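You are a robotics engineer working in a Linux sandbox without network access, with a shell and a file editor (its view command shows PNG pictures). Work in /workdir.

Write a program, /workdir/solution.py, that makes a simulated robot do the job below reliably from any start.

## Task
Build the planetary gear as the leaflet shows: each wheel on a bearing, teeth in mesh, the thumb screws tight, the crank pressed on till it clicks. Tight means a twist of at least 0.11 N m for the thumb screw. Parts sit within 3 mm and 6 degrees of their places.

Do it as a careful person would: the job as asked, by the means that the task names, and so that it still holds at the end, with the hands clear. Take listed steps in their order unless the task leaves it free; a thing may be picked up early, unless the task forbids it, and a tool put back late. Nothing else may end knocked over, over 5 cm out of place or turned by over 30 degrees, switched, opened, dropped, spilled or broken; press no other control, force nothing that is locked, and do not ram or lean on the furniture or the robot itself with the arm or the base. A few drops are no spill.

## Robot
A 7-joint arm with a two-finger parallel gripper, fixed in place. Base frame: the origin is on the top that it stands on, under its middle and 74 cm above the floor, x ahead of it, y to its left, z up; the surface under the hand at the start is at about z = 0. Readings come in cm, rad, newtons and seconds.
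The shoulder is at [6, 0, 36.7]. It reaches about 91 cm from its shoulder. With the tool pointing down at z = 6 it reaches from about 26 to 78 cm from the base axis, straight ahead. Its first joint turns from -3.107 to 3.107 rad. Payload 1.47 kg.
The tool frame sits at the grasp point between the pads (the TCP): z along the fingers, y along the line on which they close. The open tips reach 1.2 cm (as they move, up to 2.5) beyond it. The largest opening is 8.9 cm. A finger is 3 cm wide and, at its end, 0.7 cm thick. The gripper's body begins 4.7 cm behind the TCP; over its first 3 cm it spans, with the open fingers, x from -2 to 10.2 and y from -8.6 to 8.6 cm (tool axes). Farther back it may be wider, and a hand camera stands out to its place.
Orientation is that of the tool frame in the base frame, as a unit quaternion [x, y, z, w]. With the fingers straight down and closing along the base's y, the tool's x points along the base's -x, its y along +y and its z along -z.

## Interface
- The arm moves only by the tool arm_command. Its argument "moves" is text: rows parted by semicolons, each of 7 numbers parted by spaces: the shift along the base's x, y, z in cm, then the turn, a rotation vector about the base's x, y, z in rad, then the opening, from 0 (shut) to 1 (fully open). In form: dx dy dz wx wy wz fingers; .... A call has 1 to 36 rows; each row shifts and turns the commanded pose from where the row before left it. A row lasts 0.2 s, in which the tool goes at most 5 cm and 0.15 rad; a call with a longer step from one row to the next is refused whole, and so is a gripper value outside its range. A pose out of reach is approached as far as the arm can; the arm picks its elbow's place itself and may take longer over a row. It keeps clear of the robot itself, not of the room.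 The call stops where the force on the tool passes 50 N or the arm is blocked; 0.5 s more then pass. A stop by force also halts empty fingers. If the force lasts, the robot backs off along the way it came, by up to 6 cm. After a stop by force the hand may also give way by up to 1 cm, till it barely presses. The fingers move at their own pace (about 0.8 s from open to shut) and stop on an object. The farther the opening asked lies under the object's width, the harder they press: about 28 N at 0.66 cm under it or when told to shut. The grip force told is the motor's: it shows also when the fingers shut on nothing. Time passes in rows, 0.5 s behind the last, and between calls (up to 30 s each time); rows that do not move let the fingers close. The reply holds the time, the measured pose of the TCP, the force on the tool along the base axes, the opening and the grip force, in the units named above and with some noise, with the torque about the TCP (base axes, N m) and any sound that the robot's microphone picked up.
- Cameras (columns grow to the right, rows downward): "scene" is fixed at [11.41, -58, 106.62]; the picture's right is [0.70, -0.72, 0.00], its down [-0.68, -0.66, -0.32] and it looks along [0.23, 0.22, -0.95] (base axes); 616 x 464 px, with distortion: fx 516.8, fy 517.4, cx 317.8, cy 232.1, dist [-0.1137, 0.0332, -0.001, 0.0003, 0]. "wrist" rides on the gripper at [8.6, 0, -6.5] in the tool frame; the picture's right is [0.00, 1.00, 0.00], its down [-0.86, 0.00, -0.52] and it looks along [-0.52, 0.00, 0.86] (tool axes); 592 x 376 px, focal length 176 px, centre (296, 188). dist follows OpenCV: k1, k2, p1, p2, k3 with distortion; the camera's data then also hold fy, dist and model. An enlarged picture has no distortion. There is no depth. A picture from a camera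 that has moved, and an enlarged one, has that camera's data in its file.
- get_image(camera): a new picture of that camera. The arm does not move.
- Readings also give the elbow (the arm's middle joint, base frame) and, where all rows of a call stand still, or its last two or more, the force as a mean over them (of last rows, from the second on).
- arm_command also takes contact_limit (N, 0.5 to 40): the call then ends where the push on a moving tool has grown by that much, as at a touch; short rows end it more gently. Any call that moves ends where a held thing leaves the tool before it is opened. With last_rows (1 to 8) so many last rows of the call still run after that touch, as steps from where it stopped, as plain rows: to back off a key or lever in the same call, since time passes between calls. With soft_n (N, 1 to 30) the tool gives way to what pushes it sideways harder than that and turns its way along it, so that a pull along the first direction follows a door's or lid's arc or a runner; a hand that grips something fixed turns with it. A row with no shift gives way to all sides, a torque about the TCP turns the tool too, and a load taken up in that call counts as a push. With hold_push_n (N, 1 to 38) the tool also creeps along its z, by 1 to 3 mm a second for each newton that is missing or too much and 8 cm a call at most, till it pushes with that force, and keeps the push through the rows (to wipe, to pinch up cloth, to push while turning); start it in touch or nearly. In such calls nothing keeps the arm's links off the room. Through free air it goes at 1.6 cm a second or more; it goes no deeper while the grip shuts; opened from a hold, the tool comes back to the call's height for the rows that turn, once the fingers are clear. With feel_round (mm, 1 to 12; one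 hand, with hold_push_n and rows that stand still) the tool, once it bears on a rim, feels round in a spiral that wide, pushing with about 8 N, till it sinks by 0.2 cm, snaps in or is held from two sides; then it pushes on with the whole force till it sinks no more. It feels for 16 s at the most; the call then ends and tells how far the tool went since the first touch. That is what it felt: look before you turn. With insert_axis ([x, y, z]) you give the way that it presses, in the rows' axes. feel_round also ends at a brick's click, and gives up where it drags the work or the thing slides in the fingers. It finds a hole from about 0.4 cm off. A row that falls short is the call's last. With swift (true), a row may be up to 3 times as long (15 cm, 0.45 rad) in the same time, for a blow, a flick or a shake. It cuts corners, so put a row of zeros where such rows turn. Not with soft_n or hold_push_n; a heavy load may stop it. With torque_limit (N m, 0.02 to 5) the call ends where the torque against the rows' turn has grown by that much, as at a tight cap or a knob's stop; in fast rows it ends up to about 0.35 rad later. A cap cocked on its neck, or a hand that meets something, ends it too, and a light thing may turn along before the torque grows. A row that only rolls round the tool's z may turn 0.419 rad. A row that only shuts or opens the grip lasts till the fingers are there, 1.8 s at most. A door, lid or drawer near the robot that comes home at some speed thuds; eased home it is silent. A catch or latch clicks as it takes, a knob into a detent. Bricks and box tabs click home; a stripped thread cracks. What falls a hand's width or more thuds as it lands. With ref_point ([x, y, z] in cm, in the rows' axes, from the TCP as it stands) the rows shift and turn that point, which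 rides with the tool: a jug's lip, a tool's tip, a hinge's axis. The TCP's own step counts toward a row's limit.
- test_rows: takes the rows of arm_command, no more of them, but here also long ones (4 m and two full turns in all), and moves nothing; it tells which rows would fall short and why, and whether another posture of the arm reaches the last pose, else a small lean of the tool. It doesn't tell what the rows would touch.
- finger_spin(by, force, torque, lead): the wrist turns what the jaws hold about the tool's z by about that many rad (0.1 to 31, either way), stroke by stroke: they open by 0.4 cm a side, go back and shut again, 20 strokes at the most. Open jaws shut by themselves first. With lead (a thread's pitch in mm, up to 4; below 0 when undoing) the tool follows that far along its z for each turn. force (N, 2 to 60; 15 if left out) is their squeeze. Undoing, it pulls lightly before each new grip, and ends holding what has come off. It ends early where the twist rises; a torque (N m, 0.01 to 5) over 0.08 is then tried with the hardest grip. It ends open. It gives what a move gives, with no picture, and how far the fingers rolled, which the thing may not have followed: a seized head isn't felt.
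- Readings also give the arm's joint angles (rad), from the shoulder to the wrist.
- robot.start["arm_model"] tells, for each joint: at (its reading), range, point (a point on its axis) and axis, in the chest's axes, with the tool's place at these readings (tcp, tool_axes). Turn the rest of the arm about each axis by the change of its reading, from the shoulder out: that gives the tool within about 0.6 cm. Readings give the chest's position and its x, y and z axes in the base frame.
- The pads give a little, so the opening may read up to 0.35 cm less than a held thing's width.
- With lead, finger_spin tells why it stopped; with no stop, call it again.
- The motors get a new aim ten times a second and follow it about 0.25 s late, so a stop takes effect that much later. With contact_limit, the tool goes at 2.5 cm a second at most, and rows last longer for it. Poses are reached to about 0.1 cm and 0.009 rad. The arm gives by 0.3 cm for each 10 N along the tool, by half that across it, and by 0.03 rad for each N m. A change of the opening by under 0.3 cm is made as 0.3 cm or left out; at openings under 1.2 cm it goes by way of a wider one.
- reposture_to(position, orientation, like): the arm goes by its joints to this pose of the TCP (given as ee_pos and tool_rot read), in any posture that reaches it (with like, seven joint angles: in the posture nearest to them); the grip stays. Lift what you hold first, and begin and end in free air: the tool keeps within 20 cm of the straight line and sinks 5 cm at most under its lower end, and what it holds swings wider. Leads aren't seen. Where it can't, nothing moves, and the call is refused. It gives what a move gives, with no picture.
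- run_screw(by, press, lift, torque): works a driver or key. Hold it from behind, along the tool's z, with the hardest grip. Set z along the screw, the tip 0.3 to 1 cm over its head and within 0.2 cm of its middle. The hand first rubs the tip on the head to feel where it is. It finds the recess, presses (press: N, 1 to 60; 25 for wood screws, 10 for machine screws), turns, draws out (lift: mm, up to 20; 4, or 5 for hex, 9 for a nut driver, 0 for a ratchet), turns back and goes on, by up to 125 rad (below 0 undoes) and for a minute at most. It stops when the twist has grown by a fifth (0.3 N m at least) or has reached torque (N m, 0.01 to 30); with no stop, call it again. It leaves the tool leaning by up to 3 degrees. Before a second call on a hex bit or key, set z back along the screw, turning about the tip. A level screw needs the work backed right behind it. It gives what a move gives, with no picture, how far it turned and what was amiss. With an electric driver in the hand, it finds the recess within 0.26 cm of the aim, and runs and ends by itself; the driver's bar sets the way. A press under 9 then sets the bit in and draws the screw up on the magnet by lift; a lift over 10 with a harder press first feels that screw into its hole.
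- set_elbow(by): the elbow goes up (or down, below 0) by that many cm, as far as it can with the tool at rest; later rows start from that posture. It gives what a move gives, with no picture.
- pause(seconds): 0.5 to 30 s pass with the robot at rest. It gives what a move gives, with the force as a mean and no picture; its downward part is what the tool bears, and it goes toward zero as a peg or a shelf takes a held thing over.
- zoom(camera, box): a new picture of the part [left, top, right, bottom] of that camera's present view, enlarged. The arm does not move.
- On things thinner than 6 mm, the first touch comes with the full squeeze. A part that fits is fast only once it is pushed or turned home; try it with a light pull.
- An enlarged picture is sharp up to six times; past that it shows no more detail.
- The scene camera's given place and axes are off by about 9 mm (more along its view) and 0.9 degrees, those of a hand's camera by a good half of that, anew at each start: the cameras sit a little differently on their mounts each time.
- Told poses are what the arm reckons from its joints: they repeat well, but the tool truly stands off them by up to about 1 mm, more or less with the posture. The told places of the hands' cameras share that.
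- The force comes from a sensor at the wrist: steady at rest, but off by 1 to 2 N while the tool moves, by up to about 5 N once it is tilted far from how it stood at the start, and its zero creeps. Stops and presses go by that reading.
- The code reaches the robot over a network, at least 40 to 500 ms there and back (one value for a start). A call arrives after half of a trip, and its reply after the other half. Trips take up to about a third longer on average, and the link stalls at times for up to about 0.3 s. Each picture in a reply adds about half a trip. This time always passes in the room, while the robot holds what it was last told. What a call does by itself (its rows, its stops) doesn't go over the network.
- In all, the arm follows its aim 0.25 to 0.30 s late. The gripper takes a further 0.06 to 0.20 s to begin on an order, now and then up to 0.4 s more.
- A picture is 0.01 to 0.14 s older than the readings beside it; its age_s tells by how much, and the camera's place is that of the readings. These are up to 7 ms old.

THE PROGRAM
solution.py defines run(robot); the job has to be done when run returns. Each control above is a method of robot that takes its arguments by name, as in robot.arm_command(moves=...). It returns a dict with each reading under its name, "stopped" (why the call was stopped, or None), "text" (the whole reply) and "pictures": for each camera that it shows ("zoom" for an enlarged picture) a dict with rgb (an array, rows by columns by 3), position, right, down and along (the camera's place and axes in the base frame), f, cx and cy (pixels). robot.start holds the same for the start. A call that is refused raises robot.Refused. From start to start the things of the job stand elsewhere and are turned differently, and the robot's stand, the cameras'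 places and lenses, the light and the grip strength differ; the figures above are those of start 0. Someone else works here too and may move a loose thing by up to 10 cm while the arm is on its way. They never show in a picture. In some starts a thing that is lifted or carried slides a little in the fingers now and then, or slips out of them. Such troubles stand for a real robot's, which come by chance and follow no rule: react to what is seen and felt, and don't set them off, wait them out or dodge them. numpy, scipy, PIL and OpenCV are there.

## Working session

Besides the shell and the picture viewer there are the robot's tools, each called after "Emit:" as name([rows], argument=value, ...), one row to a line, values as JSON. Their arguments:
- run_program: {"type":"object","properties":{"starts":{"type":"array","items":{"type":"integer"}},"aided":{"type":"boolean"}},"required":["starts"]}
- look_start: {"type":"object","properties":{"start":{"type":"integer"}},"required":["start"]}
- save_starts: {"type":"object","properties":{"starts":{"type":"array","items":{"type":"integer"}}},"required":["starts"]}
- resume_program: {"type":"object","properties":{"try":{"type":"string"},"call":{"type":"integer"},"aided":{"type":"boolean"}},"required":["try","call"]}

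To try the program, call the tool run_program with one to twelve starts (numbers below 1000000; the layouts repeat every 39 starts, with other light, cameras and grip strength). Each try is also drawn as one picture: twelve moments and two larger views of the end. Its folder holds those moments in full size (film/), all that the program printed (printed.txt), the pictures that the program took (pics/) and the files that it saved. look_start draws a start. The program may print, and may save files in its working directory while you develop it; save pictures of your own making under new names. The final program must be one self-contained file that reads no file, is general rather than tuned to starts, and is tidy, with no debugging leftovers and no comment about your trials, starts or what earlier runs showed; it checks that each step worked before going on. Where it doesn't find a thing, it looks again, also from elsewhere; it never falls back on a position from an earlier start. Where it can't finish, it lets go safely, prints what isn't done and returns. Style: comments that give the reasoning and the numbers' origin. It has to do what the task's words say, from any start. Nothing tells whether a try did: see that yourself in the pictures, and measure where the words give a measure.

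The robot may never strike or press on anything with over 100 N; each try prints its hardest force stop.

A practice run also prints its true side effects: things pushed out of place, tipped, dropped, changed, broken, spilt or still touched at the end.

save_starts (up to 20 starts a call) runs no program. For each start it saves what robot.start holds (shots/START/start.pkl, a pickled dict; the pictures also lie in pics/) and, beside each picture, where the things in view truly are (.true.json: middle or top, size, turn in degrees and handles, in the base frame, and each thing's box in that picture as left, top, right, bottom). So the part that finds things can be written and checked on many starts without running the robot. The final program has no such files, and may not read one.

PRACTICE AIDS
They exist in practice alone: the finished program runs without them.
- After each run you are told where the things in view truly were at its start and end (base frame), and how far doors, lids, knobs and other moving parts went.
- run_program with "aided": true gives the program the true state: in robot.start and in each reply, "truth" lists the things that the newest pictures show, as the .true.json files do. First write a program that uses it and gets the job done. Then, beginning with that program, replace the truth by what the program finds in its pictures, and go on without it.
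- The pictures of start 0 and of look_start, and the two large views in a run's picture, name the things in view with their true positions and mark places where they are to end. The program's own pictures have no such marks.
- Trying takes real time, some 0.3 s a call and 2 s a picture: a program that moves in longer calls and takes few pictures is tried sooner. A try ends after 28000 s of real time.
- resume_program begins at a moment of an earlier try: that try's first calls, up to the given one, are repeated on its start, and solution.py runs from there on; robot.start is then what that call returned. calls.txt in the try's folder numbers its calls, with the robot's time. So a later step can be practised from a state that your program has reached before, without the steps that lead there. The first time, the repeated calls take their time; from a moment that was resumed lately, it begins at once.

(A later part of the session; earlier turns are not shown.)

Emit:
run_program(starts=[1,19], aided=true)

```text
start 1: the program ran to its end; ended at 100 s after 62 calls; force stops 0; side effects: none; picture: runs/005_start1/film.png
truly, at the start (base frame, cm): skate bearing middle [9.8, -19.9, 1.8], turned -45.0 degrees; skate bearing middle [13.6, -23.8, 1.8], turned -45.0 degrees; skate bearing middle [17.5, -27.7, 1.8], turned -45.0 degrees; skate bearing middle [21.4, -31.6, 1.8], turned -45.0 degrees; planet gear middle [3.0, -21.4, 1.2], turned 46.0 degrees; brass spacer middle [58.0, -57.0, 0.6], turned 43.0 degrees; planet gear middle [23.7, -24.3, 1.5], turned -67.0 degrees; brass spacer middle [31.4, -39.0, 1.9], turned 12.0 degrees; planet gear middle [35.6, -43.3, 1.5], turned -138.0 degrees; brass spacer middle [60.3, -28.8, 1.1], turned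 135.0 degrees; sun gear middle [23.1, -38.0, 4.1], turned -29.0 degrees; ring gear middle [28.8, -12.2, 1.6], turned -45.0 degrees; carrier bridge middle [50.5, -43.3, 1.2], turned 149.0 degrees; thumb screw middle [53.0, -28.1, 1.7], turned -107.0 degrees; thumb screw middle [25.5, -42.8, 1.7], turned 154.0 degrees; thumb screw middle [63.8, -35.6, 1.7], turned 172.0 degrees
truly, at the end (base frame, cm): skate bearing middle [9.8, -19.9, 1.8], turned -45.0 degrees; skate bearing middle [13.6, -23.8, 1.8], turned -45.0 degrees; skate bearing middle [17.5, -27.7, 1.8], turned -45.0 degrees; skate bearing middle [21.4, -31.6, 1.8], turned -45.0 degrees; planet gear middle [3.0, -21.4, 1.2], turned 46.0 degrees; brass spacer middle [58.0, -57.0, 0.6], turned 43.0 degrees; planet gear middle [23.7, -24.3, 1.5], turned -67.0 degrees; brass spacer middle [31.4, -39.0, 1.9], turned 12.0 degrees; planet gear middle [35.6, -43.3, 1.5], turned -138.0 degrees; brass spacer middle [60.3, -28.8, 1.1], turned 135.0 degrees; sun gear middle [23.1, -38.0, 4.1], turned -29.0 degrees; ring gear middle [28.8, -12.2, 1.6], turned -45.0 degrees; carrier bridge middle [50.5, -43.3, 1.2], turned 149.0 degrees; thumb screw middle [53.0, -28.1, 1.7], turned -107.0 degrees; thumb screw middle [25.5, -42.8, 1.7], turned 154.0 degrees; thumb screw middle [63.8, -35.6, 1.7], turned 172.0 degrees
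kit [ 39.466 -28.569   0.   ] 5.55180549621582
cal [-0.029  0.066 -0.076  0.004 -0.014  0.018] [-0.07  -0.053 -0.011  0.002 -0.    -0.001] [0.928 0.988 1.1  ] [ 39.65  -28.793  -0.108] -46.49599238269959 41.358540058135986
bearings [-18.781 -15.367   1.908]
survey 1 50.61800193786621
done 118.9366762638092

start 19: the program ran to its end; ended at 78 s after 61 calls; force stops 0; side effects: none; picture: runs/005_start19/film.png
truly, at the start (base frame, cm): skate bearing middle [9.8, -19.9, 1.8], turned -45.0 degrees; skate bearing middle [13.6, -23.8, 1.8], turned -45.0 degrees; skate bearing middle [17.5, -27.7, 1.8], turned -45.0 degrees; skate bearing middle [21.4, -31.6, 1.8], turned -45.0 degrees; planet gear middle [19.0, -20.2, 1.5], turned -167.0 degrees; brass spacer middle [50.3, -18.4, 0.6], turned -46.0 degrees; planet gear middle [14.9, -33.7, 1.2], turned -85.0 degrees; brass spacer middle [33.9, -38.1, 1.9], turned 19.0 degrees; planet gear middle [24.2, -25.5, 1.5], turned -39.0 degrees; brass spacer middle [63.1, -47.2, 1.9], turned -39.0 degrees; sun gear middle [39.6, -52.8, 4.1], turned -151.0 degrees; ring gear middle [28.8, -12.2, 1.6], turned -45.0 degrees; carrier bridge middle [55.4, -41.7, 1.2], turned 11.0 degrees; thumb screw middle [53.5, -57.4, 1.7], turned 168.0 degrees; thumb screw middle [59.2, -52.1, 1.7], turned 67.0 degrees; thumb screw middle [40.0, -43.3, 1.7], turned 69.0 degrees
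truly, at the end (base frame, cm): skate bearing middle [9.8, -19.9, 1.8], turned -45.0 degrees; skate bearing middle [13.6, -23.8, 1.8], turned -45.0 degrees; skate bearing middle [17.5, -27.7, 1.8], turned -45.0 degrees; skate bearing middle [21.4, -31.6, 1.8], turned -45.0 degrees; planet gear middle [19.0, -20.2, 1.5], turned -167.0 degrees; brass spacer middle [50.3, -18.4, 0.6], turned -46.0 degrees; planet gear middle [14.9, -33.7, 1.2], turned -85.0 degrees; brass spacer middle [33.9, -38.1, 1.9], turned 19.0 degrees; planet gear middle [24.2, -25.5, 1.5], turned -39.0 degrees; brass spacer middle [63.1, -47.2, 1.9], turned -39.0 degrees; sun gear middle [39.6, -52.8, 4.1], turned -151.0 degrees; ring gear middle [28.8, -12.2, 1.6], turned -45.0 degrees; carrier bridge middle [55.4, -41.7, 1.2], turned 11.0 degrees; thumb screw middle [53.5, -57.4, 1.7], turned 168.0 degrees; thumb screw middle [59.2, -52.1, 1.7], turned 67.0 degrees; thumb screw middle [40.0, -43.3, 1.7], turned 69.0 degrees
kit [ 39.898 -29.337   0.   ] 8.507286071777344
cal [ 0.174 -0.131  1.194  0.006 -0.001  0.007] [ 0.029 -0.113 -0.025 -0.     0.001 -0.002] [0.994 0.968 1.04 ] [ 39.86  -28.925  -0.068] -45.29279039165924 47.607651710510254
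bearings [-19.341 -15.025   1.868]
survey 1 55.792840242385864
done 111.02712917327881
```

```bash
cd /workdir; ls runs; cat runs/*start19/printed.txt; head -40 runs/*start19/log.txt | cut -c1-220
```

```text
002_start0
003_start13
004_start0
005_start1
005_start19
kit [ 39.898 -29.337   0.   ] 8.507286071777344
cal [ 0.174 -0.131  1.194  0.006 -0.001  0.007] [ 0.029 -0.113 -0.025 -0.     0.001 -0.002] [0.994 0.968 1.04 ] [ 39.86  -28.925  -0.068] -45.29279039165924 47.607651710510254
bearings [-19.341 -15.025   1.868]
survey 1 55.792840242385864
done 111.02712917327881
1 arm_command 10 {} t3.6 [48.5, -26.93, 23.56] F[-0.1, 0.0, 0.0] T[0.0, -0.01, 0.01] o8.87 g0.2 q[-0.593, 0.218, 0.031, 2.046, -0.009, 0.88, 1.421]  
2 zoom {'camera': 'wrist', 'box': [195, 19, 461, 188]}
3 arm_command 11 {} t7.0 [35.31, -25.27, 12.13] F[-0.4, 0.5, 0.0] T[-0.09, -0.08, 0.0] o8.87 g0.2 q[-0.578, 0.19, -0.168, 2.873, -0.12, -0.372, 0.099]  
4 arm_command 2 {} t8.0 [35.26, -25.27, 12.12] F[-0.8, 0.6, -0.1] T[-0.1, -0.12, 0.01] o8.87 g0.0 q[-0.578, 0.19, -0.168, 2.873, -0.12, -0.374, 0.099]  
5 zoom {'camera': 'wrist', 'box': [182, 85, 412, 231]}
6 arm_command 12 {} t11.3 [41.15, -30.41, 16.07] F[0.3, 0.0, -0.2] T[0.02, 0.05, 0.0] o8.87 g0.1 q[-0.738, 0.435, 0.03, 1.936, -0.016, 1.072, 0.01]  
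7 arm_command 2 {} t12.5 [41.16, -30.42, 16.07] F[0.7, -0.4, 0.0] T[0.06, 0.11, 0.0] o8.87 g0.0 q[-0.738, 0.436, 0.028, 1.936, -0.014, 1.073, 0.01]  
8 zoom {'camera': 'wrist', 'box': [199, 69, 393, 192]}
9 arm_command 9 {} t15.3 [40.31, -27.42, 13.04] F[-0.3, 0.4, -0.5] T[-0.06, -0.02, 0.01] o8.87 g0.1 q[-0.529, 0.264, -0.14, 2.363, 0.077, 0.517, 1.086]  
10 arm_command 2 {} t16.4 [40.4, -27.42, 13.04] F[-0.1, 0.1, -0.1] T[-0.02, -0.01, 0.01] o8.87 g0.0 q[-0.529, 0.265, -0.14, 2.361, 0.075, 0.517, 1.086]  
11 zoom {'camera': 'wrist', 'box': [178, 68, 415, 219]}
12 arm_command 9 {} t19.1 [41.82, -28.96, 13.97] F[-0.2, 0.0, 0.1] T[0.0, -0.02, 0.0] o8.87 g0.0 q[-0.391, 0.304, -0.283, 2.278, 0.159, 0.576, 2.121]  
13 arm_command 2 {} t20.1 [41.83, -28.93, 13.98] F[-0.2, 0.0, 0.1] T[0.0, -0.03, 0.0] o8.87 g0.1 q[-0.391, 0.302, -0.283, 2.279, 0.159, 0.576, 2.119]  
14 zoom {'camera': 'wrist', 'box': [182, 68, 411, 213]}
15 arm_command 26 {} t26.3 [38.06, -30.0, 12.97] F[-0.1, 0.2, -0.3] T[-0.02, -0.01, 0.0] o8.87 g0.1 q[-0.976, 0.269, 0.213, 2.363, -0.106, 0.518, -1.066]  
16 arm_command 2 {} t27.3 [38.07, -30.01, 12.98] F[-0.1, 0.2, -0.3] T[-0.04, 0.0, 0.0] o8.87 g0.0 q[-0.976, 0.269, 0.213, 2.363, -0.106, 0.518, -1.065]  
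17 zoom {'camera': 'wrist', 'box': [179, 70, 414, 219]}
18 arm_command 9 {} t30.0 [39.69, -31.37, 13.93] F[-0.3, 0.0, -0.1] T[0.0, -0.03, 0.01] o8.87 g0.1 q[-1.129, 0.314, 0.372, 2.276, -0.206, 0.583, -2.091]  
19 arm_command 2 {} t31.1 [39.67, -31.35, 13.93] F[-0.2, 0.0, 0.0] T[0.0, -0.01, 0.0] o8.87 g0.1 q[-1.129, 0.312, 0.372, 2.278, -0.206, 0.583, -2.089]  
20 zoom {'camera': 'wrist', 'box': [184, 70, 409, 213]}
21 arm_command 17 {} t35.9 [38.23, -30.97, 30.65] F[-0.2, -0.1, -0.2] T[0.01, -0.01, -0.01] o8.87 g0.0 q[-0.946, -0.054, 0.178, 2.161, 0.012, 1.033, -0.009]  
22 zoom {'camera': 'wrist', 'box': [137, 19, 294, 118]}
23 zoom {'camera': 'wrist', 'box': [137, 116, 294, 216]}
24 zoom {'camera': 'wrist', 'box': [292, 19, 449, 118]}
25 zoom {'camera': 'wrist', 'box': [292, 116, 449, 216]}
26 arm_command 8 {} t39.9 [52.97, -46.01, 10.9] F[-0.1, 0.2, -0.3] T[-0.03, -0.02, 0.0] o8.87 g0.0 q[-0.885, 0.922, 0.161, 1.312, -0.164, 0.925, 0.077]  
27 zoom {'camera': 'wrist', 'box': [233, 33, 352, 108]}
28 arm_command 8 {} t42.4 [56.47, -57.61, 8.27] F[-0.4, 0.3, 0.0] T[-0.05, -0.06, 0.01] o8.87 g0.1 q[-0.976, 1.288, 0.271, 0.805, -0.295, 0.829, -0.731]  
29 zoom {'camera': 'wrist', 'box': [153, 156, 252, 219]}
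30 arm_command 3 {} t43.9 [44.91, -56.89, 10.8] F[0.5, 0.3, -0.1] T[-0.04, 0.05, -0.01] o8.87 g0.1 q[-1.122, 1.061, 0.262, 1.079, -0.26, 1.025, -0.82]  
31 zoom {'camera': 'wrist', 'box': [235, 36, 352, 111]}
32 arm_command 3 {} t45.4 [51.42, -55.21, 9.97] F[0.1, 0.2, 0.2] T[-0.02, 0.02, 0.03] o8.87 g0.1 q[-0.956, 1.253, 0.195, 0.73, -0.204, 1.175, -0.485]  
33 zoom {'camera': 'wrist', 'box': [261, 127, 360, 190]}
34 arm_command 10 {} t49.2 [48.61, -39.99, 8.36] F[-0.5, 0.4, -0.3] T[-0.08, -0.1, 0.01] o8.87 g0.0 q[-0.969, 0.665, 0.192, 1.988, -0.323, 0.26, -0.206]  
35 zoom {'camera': 'wrist', 'box': [169, 56, 379, 189]}
36 arm_command 5 {} t51.3 [53.43, -41.07, 10.65] F[0.0, 0.0, 0.1] T[-0.02, -0.01, 0.01] o8.87 g0.1 q[-0.897, 0.826, 0.234, 1.511, -0.23, 0.829, -0.244]  
37 zoom {'camera': 'wrist', 'box': [212, 104, 373, 206]}
38 arm_command 7 {} t54.4 [31.47, -49.76, 16.61] F[-0.1, 0.0, -0.3] T[0.0, -0.01, 0.0] o8.87 g0.1 q[-1.306, 0.51, 0.232, 1.852, -0.161, 0.801, -0.656]  
39 zoom {'camera': 'wrist', 'box': [206, 11, 385, 125]}
40 arm_command 3 {} t56.8 [37.41, -52.12, 15.48] F[-0.2, 0.1, 0.0] T[-0.02, -0.02, 0.0] o8.87 g0.0 q[-1.23, 0.679, 0.25, 1.613, -0.204, 0.874, -0.565]  
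```

```bash
cd /workdir && ls -la . src dev runs && wc -l src/*.py dev/*.py && cat build.sh
```

```text
.:
total 128
drwxr-xr-x 10 agent agent  4096 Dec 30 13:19 .
drwxr-xr-x 22 root  root   4096 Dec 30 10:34 ..
drwxr-xr-x  2 agent agent  4096 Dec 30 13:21 __pycache__
-rwxr-xr-x  1 agent agent   199 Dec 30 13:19 build.sh
drwxr-xr-x  2 agent agent  4096 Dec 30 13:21 dev
-rw-r--r--  1 agent agent   553 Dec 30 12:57 mont.py
drwxr-xr-x  2 agent agent  4096 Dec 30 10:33 pics
drwxr-xr-x  7 agent agent  4096 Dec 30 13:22 runs
drwxr-xr-x 22 agent agent  4096 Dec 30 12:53 shots
-rw-r--r--  1 agent agent 37475 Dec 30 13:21 sol.py
-rw-r--r--  1 agent agent 40466 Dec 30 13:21 solution.py
drwxr-xr-x  2 agent agent  4096 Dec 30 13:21 src
drwxr-xr-x  3 agent agent  4096 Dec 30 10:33 start0
drwxr-xr-x  2 agent agent  4096 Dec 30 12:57 v

dev:
total 68
drwxr-xr-x  2 agent agent 4096 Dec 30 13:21 .
drwxr-xr-x 10 agent agent 4096 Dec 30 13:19 ..
-rw-r--r--  1 agent agent 2438 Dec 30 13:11 cal0.py
-rw-r--r--  1 agent agent 1143 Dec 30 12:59 e1.py
-rw-r--r--  1 agent agent 1774 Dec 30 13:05 e2.py
-rw-r--r--  1 agent agent 1820 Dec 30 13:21 e3.py
-rw-r--r--  1 agent agent 1941 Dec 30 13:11 geo1.py
-rw-r--r--  1 agent agent 2019 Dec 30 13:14 geo2.py
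-rw-r--r--  1 agent agent 1287 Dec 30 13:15 geo3.py
-rw-r--r--  1 agent agent 1302 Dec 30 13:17 geo4.py
-rw-r--r--  1 agent agent 1171 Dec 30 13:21 hooks.py
-rw-r--r--  1 agent agent 1680 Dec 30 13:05 kin.py
-rw-r--r--  1 agent agent 2789 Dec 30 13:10 tools.py
-rw-r--r--  1 agent agent  256 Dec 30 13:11 x0_cam.npy
-rw-r--r--  1 agent agent  256 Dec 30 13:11 x0_ee.npy
-rw-r--r--  1 agent agent  256 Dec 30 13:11 x0_mix.npy
-rw-r--r--  1 agent agent 2236 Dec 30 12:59 xlib.py

runs:
total 28
drwxr-xr-x  7 agent agent 4096 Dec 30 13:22 .
drwxr-xr-x 10 agent agent 4096 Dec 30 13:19 ..
drwxr-xr-x  4 agent agent 4096 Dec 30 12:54 002_start0
drwxr-xr-x  4 agent agent 4096 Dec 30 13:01 003_start13
drwxr-xr-x  4 agent agent 4096 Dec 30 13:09 004_start0
drwxr-xr-x  4 agent agent 4096 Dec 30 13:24 005_start1
drwxr-xr-x  4 agent agent 4096 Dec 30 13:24 005_start19

src:
total 56
drwxr-xr-x  2 agent agent 4096 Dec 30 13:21 .
drwxr-xr-x 10 agent agent 4096 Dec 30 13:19 ..
-rw-r--r--  1 agent agent 2079 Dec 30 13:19 10_head.py
-rw-r--r--  1 agent agent 3408 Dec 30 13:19 20_kit.py
-rw-r--r--  1 agent agent 9075 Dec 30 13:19 30_arm.py
-rw-r--r--  1 agent agent 7581 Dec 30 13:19 40_view.py
-rw-r--r--  1 agent agent 3163 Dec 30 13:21 45_findkit.py
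-rw-r--r--  1 agent agent 3473 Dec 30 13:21 50_map.py
-rw-r--r--  1 agent agent 8696 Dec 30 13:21 60_job.py
   90 src/10_head.py
   75 src/20_kit.py
  210 src/30_arm.py
  171 src/40_view.py
   66 src/45_findkit.py
   71 src/50_map.py
  168 src/60_job.py
   43 dev/cal0.py
   25 dev/e1.py
   30 dev/e2.py
   20 dev/e3.py
   31 dev/geo1.py
   26 dev/geo2.py
   18 dev/geo3.py
   17 dev/geo4.py
   19 dev/hooks.py
   37 dev/kin.py
   49 dev/tools.py
   39 dev/xlib.py
 1205 total
#!/bin/bash
# usage: build.sh [dev files...]   (concatenates the sources; dev files are appended)
cd /workdir; cat src/*.py > sol.py; cat sol.py "$@" > solution.py; python3 -m py_compile solution.py
```

```bash
cd /workdir && cat src/10_head.py src/20_kit.py src/30_arm.py
```

```text
"""Builds the planetary gear of the leaflet from its loose parts.

Lengths are in cm, angles in rad, forces in N. A pose is a 4 x 4 matrix in the base frame.
The sizes of the kit and of the hand were measured in enlarged pictures; where things lie
is always taken from the pictures of the present run.
"""
import functools

import cv2
import numpy as np
from scipy.optimize import least_squares
from scipy.spatial.transform import Rotation

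X, Y, Z = np.eye(3)
PI = np.pi
inv = np.linalg.inv
norm = np.linalg.norm
rad = np.radians


class Trouble(Exception):
    """A step did not work; the message says what was seen or felt."""


# ---------------------------------------------------------------- poses

def shift(*offset):
    T = np.eye(4)
    T[:3, 3] = np.ravel(offset)
    return T


def turn(vector):
    T = np.eye(4)
    T[:3, :3] = cv2.Rodrigues(np.asarray(vector, float))[0]
    return T


def twist(six):
    """A small move given as three shifts and a rotation vector."""
    return shift(six[:3]) @ turn(six[3:6])


def about(point, vector):
    return shift(point) @ turn(vector) @ shift(-np.asarray(point))


def apply(T, points):
    return np.asarray(points, float) @ T[:3, :3].T + T[:3, 3]


def rotvec(T):
    return Rotation.from_matrix(T[:3, :3]).as_rotvec()


def unit(v):
    return v / max(norm(v), 1e-9)


def wrap(angle, period=2 * PI):
    return (angle + period / 2) % period - period / 2


def heading(v):
    return np.arctan2(v[1], v[0])


def polar(radius, angle, z=0.0):
    angle = np.asarray(angle, float)
    return np.stack([radius * np.cos(angle), radius * np.sin(angle), z + 0 * angle], -1)


def angles(n, period=2 * PI):
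    return np.arange(n) * period / n


def slant(T):
    """Angle between the z axis of a pose and the vertical."""
    return np.arccos(np.clip(T[2, 2], -1, 1))


def swing(a, b):
    """Rotation vector of the shortest turn from direction a to direction b."""
    axis = np.cross(a, b)
    return unit(axis) * np.arctan2(norm(axis), np.dot(a, b))


DOWN = turn(PI * Y)  # the tool with its fingers straight down


# ---------------------------------------------------------------- the kit
# Kit frame: origin on the table under the centre pin, x along the mat towards the screw
# rack, y towards the single planet pin and the leaflets.

MAT = (-31.0, 31.0, -20.5, 12.5)       # x from, x to, y from, y to
MAT_TOP = 0.8
TABLE = (-36.5, 35.0, -24.5, 17.0)     # where parts of this kit can lie
PLATE_HALF, PLATE_TOP = 7.5, 2.8
TRACK_RADII, TRACK_TOP = (5.8, 6.4), 3.0   # the white track that carries the ring gear
PIN_ANGLES = rad([90, 210, 330])
PINS = polar(3.6, PIN_ANGLES)          # pitch radii of sun and planet: 2 x 12 teeth x 3 mm / 2
PIN_TOP, PIN_HOLE = 6.64, 0.25
BEARING_PEGS = [(x, -15.0) for x in (-27.5, -22.0, -16.5, -11.0)]
SPACER_PEGS = [(x, -6.0) for x in (15.0, 20.0, 25.0)]
RACK = (13.4, 26.6, -13.9, -12.1)
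RACK_SOCKETS = [(x, -13.0) for x in (15.0, 20.0, 25.0)]
RACK_TOP = 1.94
LABEL = (-30.0, -20.0, -19.9, -18.4)


def prism(outline, low, high):
    outline = np.asarray(outline, float)[:, :2]
    return np.vstack([np.c_[outline, np.full(len(outline), z)] for z in (low, high)])


def cylinder(radius, low, high, centre=(0, 0), sides=32):
    return prism(polar(radius, angles(sides))[:, :2] + np.asarray(centre)[:2], low, high)


def block(box, low, high):
    x0, x1, y0, y1 = box
    return prism([(x0, y0), (x1, y0), (x1, y1), (x0, y1)], low, high)


def inside(box, points, margin=0.0):
    x, y = points[..., 0], points[..., 1]
    return ((x > box[0] - margin) & (x < box[1] + margin)
            & (y > box[2] - margin) & (y < box[3] + margin))


def wheel():
    """A 12-tooth wheel with a tooth along x; the teeth end in roofs that guide them into mesh."""
    flank = [(1.4, 0.2), (1.68, 0.25), (1.9, 0.18), (2.09, 0.05)]
    tooth = np.vstack([prism(flank + [(r, -w) for r, w in flank], 0.25, 1.15),
                       block((1.4, 2.09, -0.03, 0.03), 0, 1.4)])
    return [cylinder(1.45, 0, 1.4)] + [apply(turn(a * Z), tooth) for a in angles(12)]


def spoke(length, half_width, low, high):
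    return np.vstack([block((0, length, -half_width, half_width), low, high),
                      cylinder(half_width, low, high, (length, 0))])


# Each part is a union of convex pieces, in a frame at the middle of its underside, z up.
SHAPES = {
    "bearing": [cylinder(1.1, 0, 0.7)],
    "planet": wheel(),
    "sun": wheel() + [cylinder(0.95, 1.4, 5.3), cylinder(0.7, 5.3, 6.6)],
    "ring": [prism([polar(r, a + s * PI / 36) for r in (5.8, 6.55) for s in (-1, 1)], 0, 1.6)
             for a in angles(36)]
            + [apply(turn(a * Z), prism([(5.12, -0.06), (5.12, 0.06), (5.85, 0.3), (5.85, -0.3)],
                                        0.25, 1.35)) for a in angles(36)],
    "spacer": [cylinder(0.65, 0, 2.2)],
    "carrier": [cylinder(1.8, 0, 0.8)] + [apply(turn(a * Z), spoke(3.6, 1.0, 0, 0.8))
                                          for a in angles(3)],
    "screw": [cylinder(0.22, 0, 1.25), cylinder(0.6, 1.25, 1.5), cylinder(0.95, 1.5, 2.52)],
    "crank": [cylinder(1.2, 0, 1.2), block((0, 5.0, -0.65, 0.65), 0, 1.2),
              cylinder(0.8, 0, 1.2, (5.0, 0))],
}
KNOB = cylinder(0.8, 1.2, 4.1, (5.0, 0))   # black, so not part of the crank's green outline
# Hue of the coloured parts in degrees, and how far it may be off.
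HUES = {"planet": (44, 11), "sun": (356, 14), "ring": (221, 25), "spacer": (40, 15),
        "carrier": (20, 11), "crank": (130, 30)}


# ---------------------------------------------------------------- the hand and the arm

FULL_OPENING = 8.88
PAD_HALF, PAD_CORNER = 1.5, 0.45
# The hand camera as it is meant to sit: place in the tool frame; right, down and along.
CAMERA = shift(8.63, 0, -6.44) @ turn(-0.5439 * Y) @ turn(PI / 2 * Z)


def tip_reach(opening):
    """How far the finger tips lie beyond the TCP: they swing on links of 6.3 cm."""
    return 2.5 - 6.3 + np.sqrt(6.3 ** 2 - (opening / 2 - 0.6) ** 2)


def box_points(x, y, z, spacing):
    axes = [np.linspace(a, b, int(abs(b - a) / spacing) + 2) for a, b in (x, y, z)]
    grid = np.stack(np.meshgrid(*axes, indexing="ij"), -1)
    shell = np.ones(grid.shape[:3], bool)
    shell[1:-1, 1:-1, 1:-1] = False
    return grid[shell]


@functools.lru_cache(maxsize=None)
def hand_points(opening):
    """Points on the fingers, and on the rest of the hand, in the tool frame."""
    y, tip = opening / 2, tip_reach(opening)
    pad = box_points((-PAD_HALF, PAD_HALF), (y, y + 0.75), (tip - 3.9, tip), 0.4)
    centre = np.c_[np.sign(pad[:, 0]) * (PAD_HALF - PAD_CORNER), pad[:, 1],
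                   np.full(len(pad), tip - PAD_CORNER)]
    corner = (abs(pad[:, 0]) > PAD_HALF - PAD_CORNER) & (pad[:, 2] > tip - PAD_CORNER)
    out = (pad - centre)[corner]
    pad[corner] = centre[corner] + out * np.minimum(1, PAD_CORNER / norm(out, axis=1))[:, None]
    backing = box_points((-0.95, 0.95), (y + 0.75, y + 1.4), (tip - 4.9, tip - 1.05), 0.5)
    elbow = [np.interp(opening, (0, 4.4, FULL_OPENING), v) for v in ((5, 7, 8.4), (-3.7, -4.9, -6.9))]
    link = np.vstack([np.linspace((x, y + 1.5, tip - 4.1), (x, *elbow), 10) for x in (-0.8, 0, 0.8)])
    finger = np.vstack([pad, backing, link])
    body = np.vstack([box_points((-2.3, 2.3), (-5.1, 5.1), (-8, -4.6), 1.5),
                      box_points((-3.8, 3.8), (-5.1, 5.1), (-25, -9), 2.5),
                      box_points((6.7, 10.3), (-1.6, 1.6), (-9.2, -5.2), 1.5),
                      box_points((-5.9, -3.5), (-2.2, 2.2), (-12, -7.7), 1.5)])
    return np.vstack([finger, finger * [1, -1, 1]]), body


class Kinematics:
    """The arm's joints, from robot.start["arm_model"]."""

    def __init__(self, start):
        model = start["arm_model"]
        self.at = np.array(model["at"])
        self.range = np.array(model["range"])
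        self.points = np.array(model["point"]) + start["chest position"]
        self.axes = np.array([unit(np.array(a, float)) for a in model["axis"]])
        self.tool = told_pose(start)
        self.shoulder = self.points[0]
        self.hand_length = abs((self.tool[:3, 3] - self.points[5]) @ self.tool[:3, 2])

    def forward(self, q):
        """The tool's pose, and a point and the axis of each joint."""
        R, t = np.eye(3), np.zeros(3)
        points, axes = np.empty((7, 3)), np.empty((7, 3))
        for i in range(7):
            points[i], axes[i] = R @ self.points[i] + t, R @ self.axes[i]
            R = R @ cv2.Rodrigues(self.axes[i] * (q[i] - self.at[i]))[0]
            t = points[i] - R @ self.points[i]
        T = shift(t)
        T[:3, :3] = R
        return T @ self.tool, points, axes

    def inverse(self, T):
        """Joint angles with the elbow straight up and some room to every limit, or None."""
        wrist = T[:3, 3] - self.hand_length * T[:3, 2] - self.shoulder
        if norm(wrist) > 72.5:   # upper arm, forearm and wrist offset in line
            return None
        q = np.array([heading(wrist), 0.6, 0, 1.8, 0, 0.8, 0])
        D = inv(self.forward(q)[0]) @ T
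        q[6] = np.arctan2(D[1, 0] - D[0, 1], D[0, 0] + D[1, 1])
        free = [0, 1, 3, 4, 5, 6]
        for _ in range(40):
            now, points, axes = self.forward(q)
            spin = cv2.Rodrigues(T[:3, :3] @ now[:3, :3].T)[0].ravel()
            error = np.r_[T[:3, 3] - now[:3, 3], 25 * spin]
            if norm(error) < 0.03:
                q[[4, 6]] = wrap(q[[4, 6]])
                spare = np.minimum(q - self.range[:, 0], self.range[:, 1] - q).min()
                # Under 0.5 rad at the elbow the arm is all but stretched and cannot correct.
                return q if spare > 0.06 and q[3] > 0.5 else None
            J = np.r_[np.cross(axes, now[:3, 3] - points).T, 25 * axes.T][:, free]
            step = J.T @ np.linalg.solve(J @ J.T + np.eye(6), error)
            q[free] += step * min(1, 0.4 / abs(step).max())
        return None

    def link_points(self, q):
        """Points on the underside of the forearm and the wrist, which are 5.5 cm in radius."""
        _, p, _ = self.forward(q)
        spine = np.vstack([np.linspace(p[3], p[4], 8), np.linspace(p[5], p[6], 3)])
        around = np.vstack([polar(5.5, angles(8), -2), [[0, 0, -5.5]]])
        return (spine[:, None] + around).reshape(-1, 3)


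def told_pose(reply):
    T = shift(reply["ee_pos"])
    T[:3, :3] = Rotation.from_quat(reply["tool_rot"]).as_matrix()
    return T


class Arm:
    """The robot's controls, in poses and widths."""

    def __init__(self, robot):
        self.robot = robot
        self.reply = robot.start
        self.kin = Kinematics(robot.start)
        self.asked = FULL_OPENING
        self.bias = np.zeros(6)       # what the camera's told place adds to the tool's
        self.mount = np.zeros(6)      # how the camera truly sits on its told place
        self.gains = np.ones(3)       # white balance of the hand camera

    @property
    def pose(self):
        T = told_pose(self.reply)
        return shift(self.bias[:3]) @ about(T[:3, 3], self.bias[3:]) @ T

    @property
    def position(self):
        return self.pose[:3, 3]

    @property
    def joints(self):
        return np.array(self.reply["joint angles"])

    @property
    def opening(self):
        return self.reply["opening"]

    @property
    def force(self):
        return np.array(self.reply["contact_force"])

    def rows(self, steps, **options):
        """Runs steps of (shift, rotation vector); returns why the arm stopped, or None."""
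        fingers = float(np.clip(self.asked / FULL_OPENING, 0, 1))
        for first in range(0, len(steps), 36):
            text = ";".join(" ".join(f"{v:.4f}" for v in (*step, fingers))
                            for step in steps[first:first + 36])
            self.reply = self.robot.arm_command(moves=text, **options)
            if self.reply["stopped"]:
                return self.reply["stopped"]
        return None

    def follow(self, poses, stride=4.5, **options):
        """Goes through the poses, `stride` cm and 0.14 rad a row at most."""
        steps, last = [], self.pose
        for T in poses:
            move, spin = T[:3, 3] - last[:3, 3], rotvec(T @ inv(last))
            count = int(max(norm(move) / stride, norm(spin) / 0.14)) + 1
            steps += [np.r_[move, spin] / count] * count
            last = T
        return self.rows(steps, **options)

    def move(self, T, stride=3.0):
        stopped = self.follow([T], stride)
        if stopped:
            raise Trouble(f"a move was stopped: {stopped}")

    def settle(self, T, tolerance=0.03):
        """Takes out what is left of the error after a move."""
        for _ in range(3):
            if norm(T[:3, 3] - self.position) < tolerance and norm(rotvec(T @ inv(self.pose))) < 0.004:
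                break
            self.move(T)

    def probe(self, offset, limit, stride=0.4):
        """Goes by `offset` till the push grows by `limit`; tells whether it touched."""
        count = int(norm(offset) / stride) + 1
        step = np.r_[np.asarray(offset) / count, 0, 0, 0]
        return bool(self.rows([step] * count, contact_limit=limit))

    def grip(self, width):
        self.asked = width
        self.rows([np.zeros(6)])

    def rest(self):
        self.rows([np.zeros(6)] * 2)

    def reposture(self, T, q):
        told = about(T[:3, 3], -self.bias[3:]) @ T
        self.reply = self.robot.reposture_to(
            position=(told[:3, 3] - self.bias[:3]).tolist(),
            orientation=Rotation.from_matrix(told[:3, :3]).as_quat().tolist(), like=q.tolist())

    def camera(self, T=None):
        """A view without a picture: what the hand camera would see with the tool at T."""
        lens = dict(self.robot.start["pictures"]["wrist"])
        told = (self.pose if T is None else T) @ CAMERA
        lens.update(right=told[:3, 0], down=told[:3, 1], along=told[:3, 2], position=told[:3, 3])
        return View(lens, self.mount)

    def zoom(self, box):
        picture = self.robot.zoom(camera="wrist", box=[int(round(v)) for v in box])["pictures"]["zoom"]
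        return View(picture, self.mount, self.gains)

    def look(self, points):
        """An enlarged picture that holds the points; six times is the most that is sharp."""
        wide = self.camera()
        pixels = wide.project(points)
        low, high = pixels.min(0), pixels.max(0)
        size = wide.size * np.clip(((high - low + 4) / wide.size).max(), 1 / 6, 1)
        middle = np.clip((low + high) / 2, size / 2, wide.size - size / 2)
        return self.zoom(np.r_[middle - size / 2, middle + size / 2])
```

```bash
cd /workdir && cat src/40_view.py src/45_findkit.py
```

```text
# ---------------------------------------------------------------- pictures

class View:
    """A picture with its camera. Pixel coordinates count from the picture's corner."""

    def __init__(self, picture, mount=np.zeros(6), gains=np.ones(3)):
        self.picture, self.gains = picture, gains
        self.told = shift(picture["position"])
        self.told[:3, :3] = np.stack([picture[k] for k in ("right", "down", "along")], 1)
        self.size = np.array(picture["rgb"].shape[1::-1], float)
        self.focal = np.array([picture["f"], picture.get("fy", picture["f"])])
        self.centre = np.array([picture["cx"], picture["cy"]])
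        self.correct(mount)

    def correct(self, mount):
        self.camera = self.told @ twist(mount)
        self.eye = self.camera[:3, 3]

    def project(self, points):
        p = (np.asarray(points, float) - self.eye) @ self.camera[:3, :3]
        xy = p[..., :2] / np.maximum(p[..., 2:], 1e-3)
        if "dist" in self.picture:
            k1, k2 = self.picture["dist"][:2]
            r2 = np.minimum((xy ** 2).sum(-1, keepdims=True), 1.0)
            xy = xy * (1 + k1 * r2 + k2 * r2 ** 2)
        return self.centre + self.focal * xy

    def ray(self, pixel):
        return unit(self.camera[:3, :3] @ np.r_[(pixel - self.centre) / self.focal, 1])

    def holds(self, pixels, margin=2):
        return ((pixels > margin) & (pixels < self.size - margin)).all(-1)

    def scale(self, point):
        """Pixels to the cm at a point."""
        return self.focal[0] / ((point - self.eye) @ self.camera[:3, 2])

    def rgb(self):
        balanced = (self.picture["rgb"] * self.gains).astype(np.float32)
        return cv2.GaussianBlur(balanced, (0, 0), 0.6)

    def light(self):
        return log_light(self.rgb)

    def from_above(self, image, frame, box, z, cell):
        """The image laid on the plane z of a frame (rows along y), and where it is known."""
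        pixels = self.project(apply(frame, plane_grid(box, z, cell)))
        return sample(image, pixels), self.holds(pixels)


def plane_grid(box, z, cell):
    x, y = np.meshgrid(np.arange(box[0], box[1], cell), np.arange(box[2], box[3], cell))
    return np.stack([x, y, np.full(x.shape, z)], -1)


def sample(image, pixels):
    at = np.clip(pixels - 0.5, -1e4, 1e4).astype(np.float32)
    return cv2.remap(image, at[..., 0], at[..., 1], cv2.INTER_LINEAR, borderMode=cv2.BORDER_REPLICATE)


def log_light(rgb):
    """Brightness on a scale on which contrasts do not depend on the exposure."""
    return np.log(rgb.mean(-1) + 12).astype(np.float32)


def colourfulness(rgb, kind):
    """Saturation where the hue is that of the part, falling to zero for other hues."""
    r, g, b = np.moveaxis(rgb, -1, 0)
    u, v = r - (g + b) / 2, (g - b) * 0.866
    hue, spread = HUES[kind]
    off = abs(wrap(np.arctan2(v, u) - rad(hue))) / rad(spread)
    return (np.hypot(u, v) / (rgb.max(-1) + 10) * np.clip(3 - 2 * off, 0, 1)).astype(np.float32)


def find_edges(image, pixels, normals, reach, sign):
    """Along each normal, the place and height of the strongest step within `reach` pixels.

    sign is 1 where the image rises along the normal, -1 where it falls, 0 for either."""
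    along = np.arange(-reach - 1.5, reach + 1.6, 0.5)
    profile = sample(image, pixels[:, None] + along[None, :, None] * normals[:, None])
    steps, along = profile[:, 4:] - profile[:, :-4], along[2:-2]
    sign = np.broadcast_to(sign, len(pixels))[:, None]
    steps = np.where(sign == 0, abs(steps), steps * sign)
    best = np.argmax(steps[:, 1:-1] * np.exp(-0.5 * (along[1:-1] / reach) ** 2), 1) + 1
    before, peak, after = (steps[np.arange(len(best)), best + k] for k in (-1, 0, 1))
    between = np.clip(0.5 * (before - after) / np.minimum(before - 2 * peak + after, -1e-6), -1, 1)
    return pixels + (along[best] + 0.5 * between)[:, None] * normals, peak


def rim(view, T, radius, z, sign, centre=(0, 0), count=48):
    """A circle in the frame T: its points, their outward normals in the picture, and the sign."""
    points = polar(radius, angles(count), z) + (*centre[:2], 0)
    pixels = view.project(apply(T, points))
    tangents = np.roll(pixels, -1, 0) - np.roll(pixels, 1, 0)
    normals = tangents[:, ::-1] * [1, -1] / norm(tangents, axis=1, keepdims=True)
    normals *= np.sign((normals * (pixels - pixels.mean(0))).sum())
    return points, normals, np.full(count, sign)


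def joined(curves):
    return [np.concatenate(column) for column in zip(*curves)]


def silhouette(view, T, pieces, zoom=1.0):
    mask = np.zeros((view.size[::-1] * zoom).astype(int), np.uint8)
    for piece in pieces:
        hull = cv2.convexHull(((view.project(apply(T, piece)) * zoom - 0.5) * 16).astype(np.int32))
        cv2.fillConvexPoly(mask, hull, 1, shift=4)
    return mask


def outline(view, T, pieces, sign=-1, spacing=4):
    """Like rim, for the outline of a union of convex pieces."""
    points, normals = [], []
    for piece in pieces:
        pixels = view.project(apply(T, piece))
        order = cv2.convexHull(pixels.astype(np.float32), returnPoints=False).ravel()
        a, b = order, np.roll(order, -1)
        sides = pixels[b] - pixels[a]
        lengths = np.maximum(norm(sides, axis=1), 1e-6)
        ends = np.cumsum(lengths)
        at = np.arange(spacing / 2, min(ends[-1], 4000), spacing)
        side = np.searchsorted(ends, at)
        share = (1 - (ends[side] - at) / lengths[side])[:, None]
        points.append(piece[a[side]] * (1 - share) + piece[b[side]] * share)
        normals.append((sides[:, ::-1] * [1, -1] / lengths[:, None])[side])
    points, normals = np.vstack(points), np.vstack(normals)
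    beyond = view.project(apply(T, points)) + 2.5 * normals
    bare = sample(silhouette(view, T, pieces), beyond[None])[0] == 0
    return points[bare], normals[bare], np.full(bare.sum(), sign)


def fit_edges(views, images, curves, place, x, spread, reaches, least_step):
    """Moves a model till its curves lie on the edges in the pictures.

    place(x) gives the model's pose and curves(view, pose) its curves. x is held to its first
    value with the standard deviations `spread`. Returns x and the share of the curves' points
    that ended within 1.5 pixels of an edge."""
    x0, misses = np.array(x, float), np.ones(1)
    for reach in reaches:
        T, found, total = place(x), [], 0
        for view, image in zip(views, images):
            points, normals, signs = curves(view, T)
            pixels = view.project(apply(T, points))
            seen = view.holds(pixels)
            if not seen.any():
                continue
            edges, steps = find_edges(image, pixels[seen], normals[seen], reach, signs[seen])
            clear = steps > least_step
            found.append((view, points[seen][clear], edges[clear], normals[seen][clear]))
            total += seen.sum()
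        if sum(len(f[1]) for f in found) < 12:
            return x, 0.0

        def distances(x):
            T = place(x)
            return np.concatenate([((v.project(apply(T, p)) - e) * n).sum(1) for v, p, e, n in found])

        def residuals(x):
            # Cauchy weights; neighbouring points err alike, so the prior counts threefold.
            d, soft = distances(x), max(0.7, reach / 3)
            return np.r_[np.sign(d) * soft * np.sqrt(np.log1p((d / soft) ** 2)), 3 * (x - x0) / spread]

        x = least_squares(residuals, x, x_scale=spread, max_nfev=8).x
        misses = abs(distances(x))
    place(x)
    return x, (misses < 1.5).sum() / total


# ---------------------------------------------------------------- finding the kit

def rough_kit_frames(view):
    """Likely poses of the kit, best first: a dark mat with a lighter plate and a white track."""
    cell, world, window = 0.5, (-110, 110, -110, 110), (-36, 36, -36, 36)
    layers = []
    for z, blur in ((MAT_TOP, 8), (TRACK_TOP, 2)):
        light, known = view.from_above(view.light, np.eye(4), world, z, cell)
        layers.append(np.clip(light - cv2.GaussianBlur(light, (0, 0), blur), -0.15, 0.15) * known)
    radius = norm(plane_grid((-8, 8.1, -8, 8.1), 0, cell), axis=-1)
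    track = (abs(radius - np.mean(TRACK_RADII)) < 0.35).astype(np.float32)
    beside = (abs(abs(radius - np.mean(TRACK_RADII)) - 0.9) < 0.3).astype(np.float32)
    round_score = cv2.filter2D(layers[1], -1, track / track.sum() - beside / beside.sum())
    grid, frames = plane_grid(window, 0, cell), []
    for yaw in angles(120):
        at = apply(turn(-yaw * Z), grid)
        dark = inside(MAT, at) & ~inside(MAT, at, -2.0)
        bright = inside(MAT, at, 2.0) & ~inside(MAT, at)
        marks = inside(RACK, at) | inside(LABEL, at)
        kernel = bright / bright.sum() - dark / dark.sum() + 0.4 * marks / marks.sum()
        score = cv2.filter2D(layers[0], -1, kernel.astype(np.float32)) + round_score
        row, column = np.unravel_index(score.argmax(), score.shape)
        frames.append((score[row, column], world[0] + column * cell, world[2] + row * cell, yaw))
    best = []
    for score, x, y, yaw in sorted(frames, reverse=True):
        if all(np.hypot(x - b[1], y - b[2]) > 5 or abs(wrap(yaw - b[3])) > 0.3 for b in best):
            best.append((score, x, y, yaw))
    return [(score, shift(x, y, 0) @ turn(yaw * Z)) for score, x, y, yaw in best[:3]]


def track_curves(view, T):
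    return joined([rim(view, T, radius, TRACK_TOP, sign, count=72)
                   for radius, sign in zip(TRACK_RADII, (1, -1))])


def pin_curves(view, T):
    return joined([rim(view, T, PIN_HOLE, PIN_TOP, 1, pin, 36) for pin in PINS])


def level(frame, x):
    """The frame moved by x, y, z and a turn about the vertical."""
    return frame @ shift(x[:3]) @ turn(x[3] * Z)


def fit_camera(views, kit):
    """The camera's seat, the kit's pose and the share of edges that agree with them."""
    lights = [view.light for view in views]
    spread = np.r_[0.5, 0.5, 0.8, 0.015, 0.015, 0.015, 1, 1, 0.1, 0.1]

    def place(x):
        for view in views:
            view.correct(x[:6])
        return level(kit, x[6:])

    def brightness_of_holes(yaw):
        holes = apply(place(x) @ turn(yaw * Z), (PINS[:, None] + polar(0.15, angles(8), PIN_TOP)))
        return sum(sample(view.light, view.project(holes)).mean() for view in views)

    x, _ = fit_edges(views, lights, track_curves, place, np.zeros(10), spread, (24, 16, 10, 6, 3), 0.03)
    kit = kit @ shift(x[6:9]) @ turn(min(np.arange(-0.2, 0.2, 0.01), key=brightness_of_holes) * Z)
    x[6:] = 0
    x, share = fit_edges(views, lights, lambda v, T: joined([track_curves(v, T), pin_curves(v, T)]),
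                         place, x, spread, (4, 3, 2, 2), 0.03)
    return x[:6], place(x), share
```

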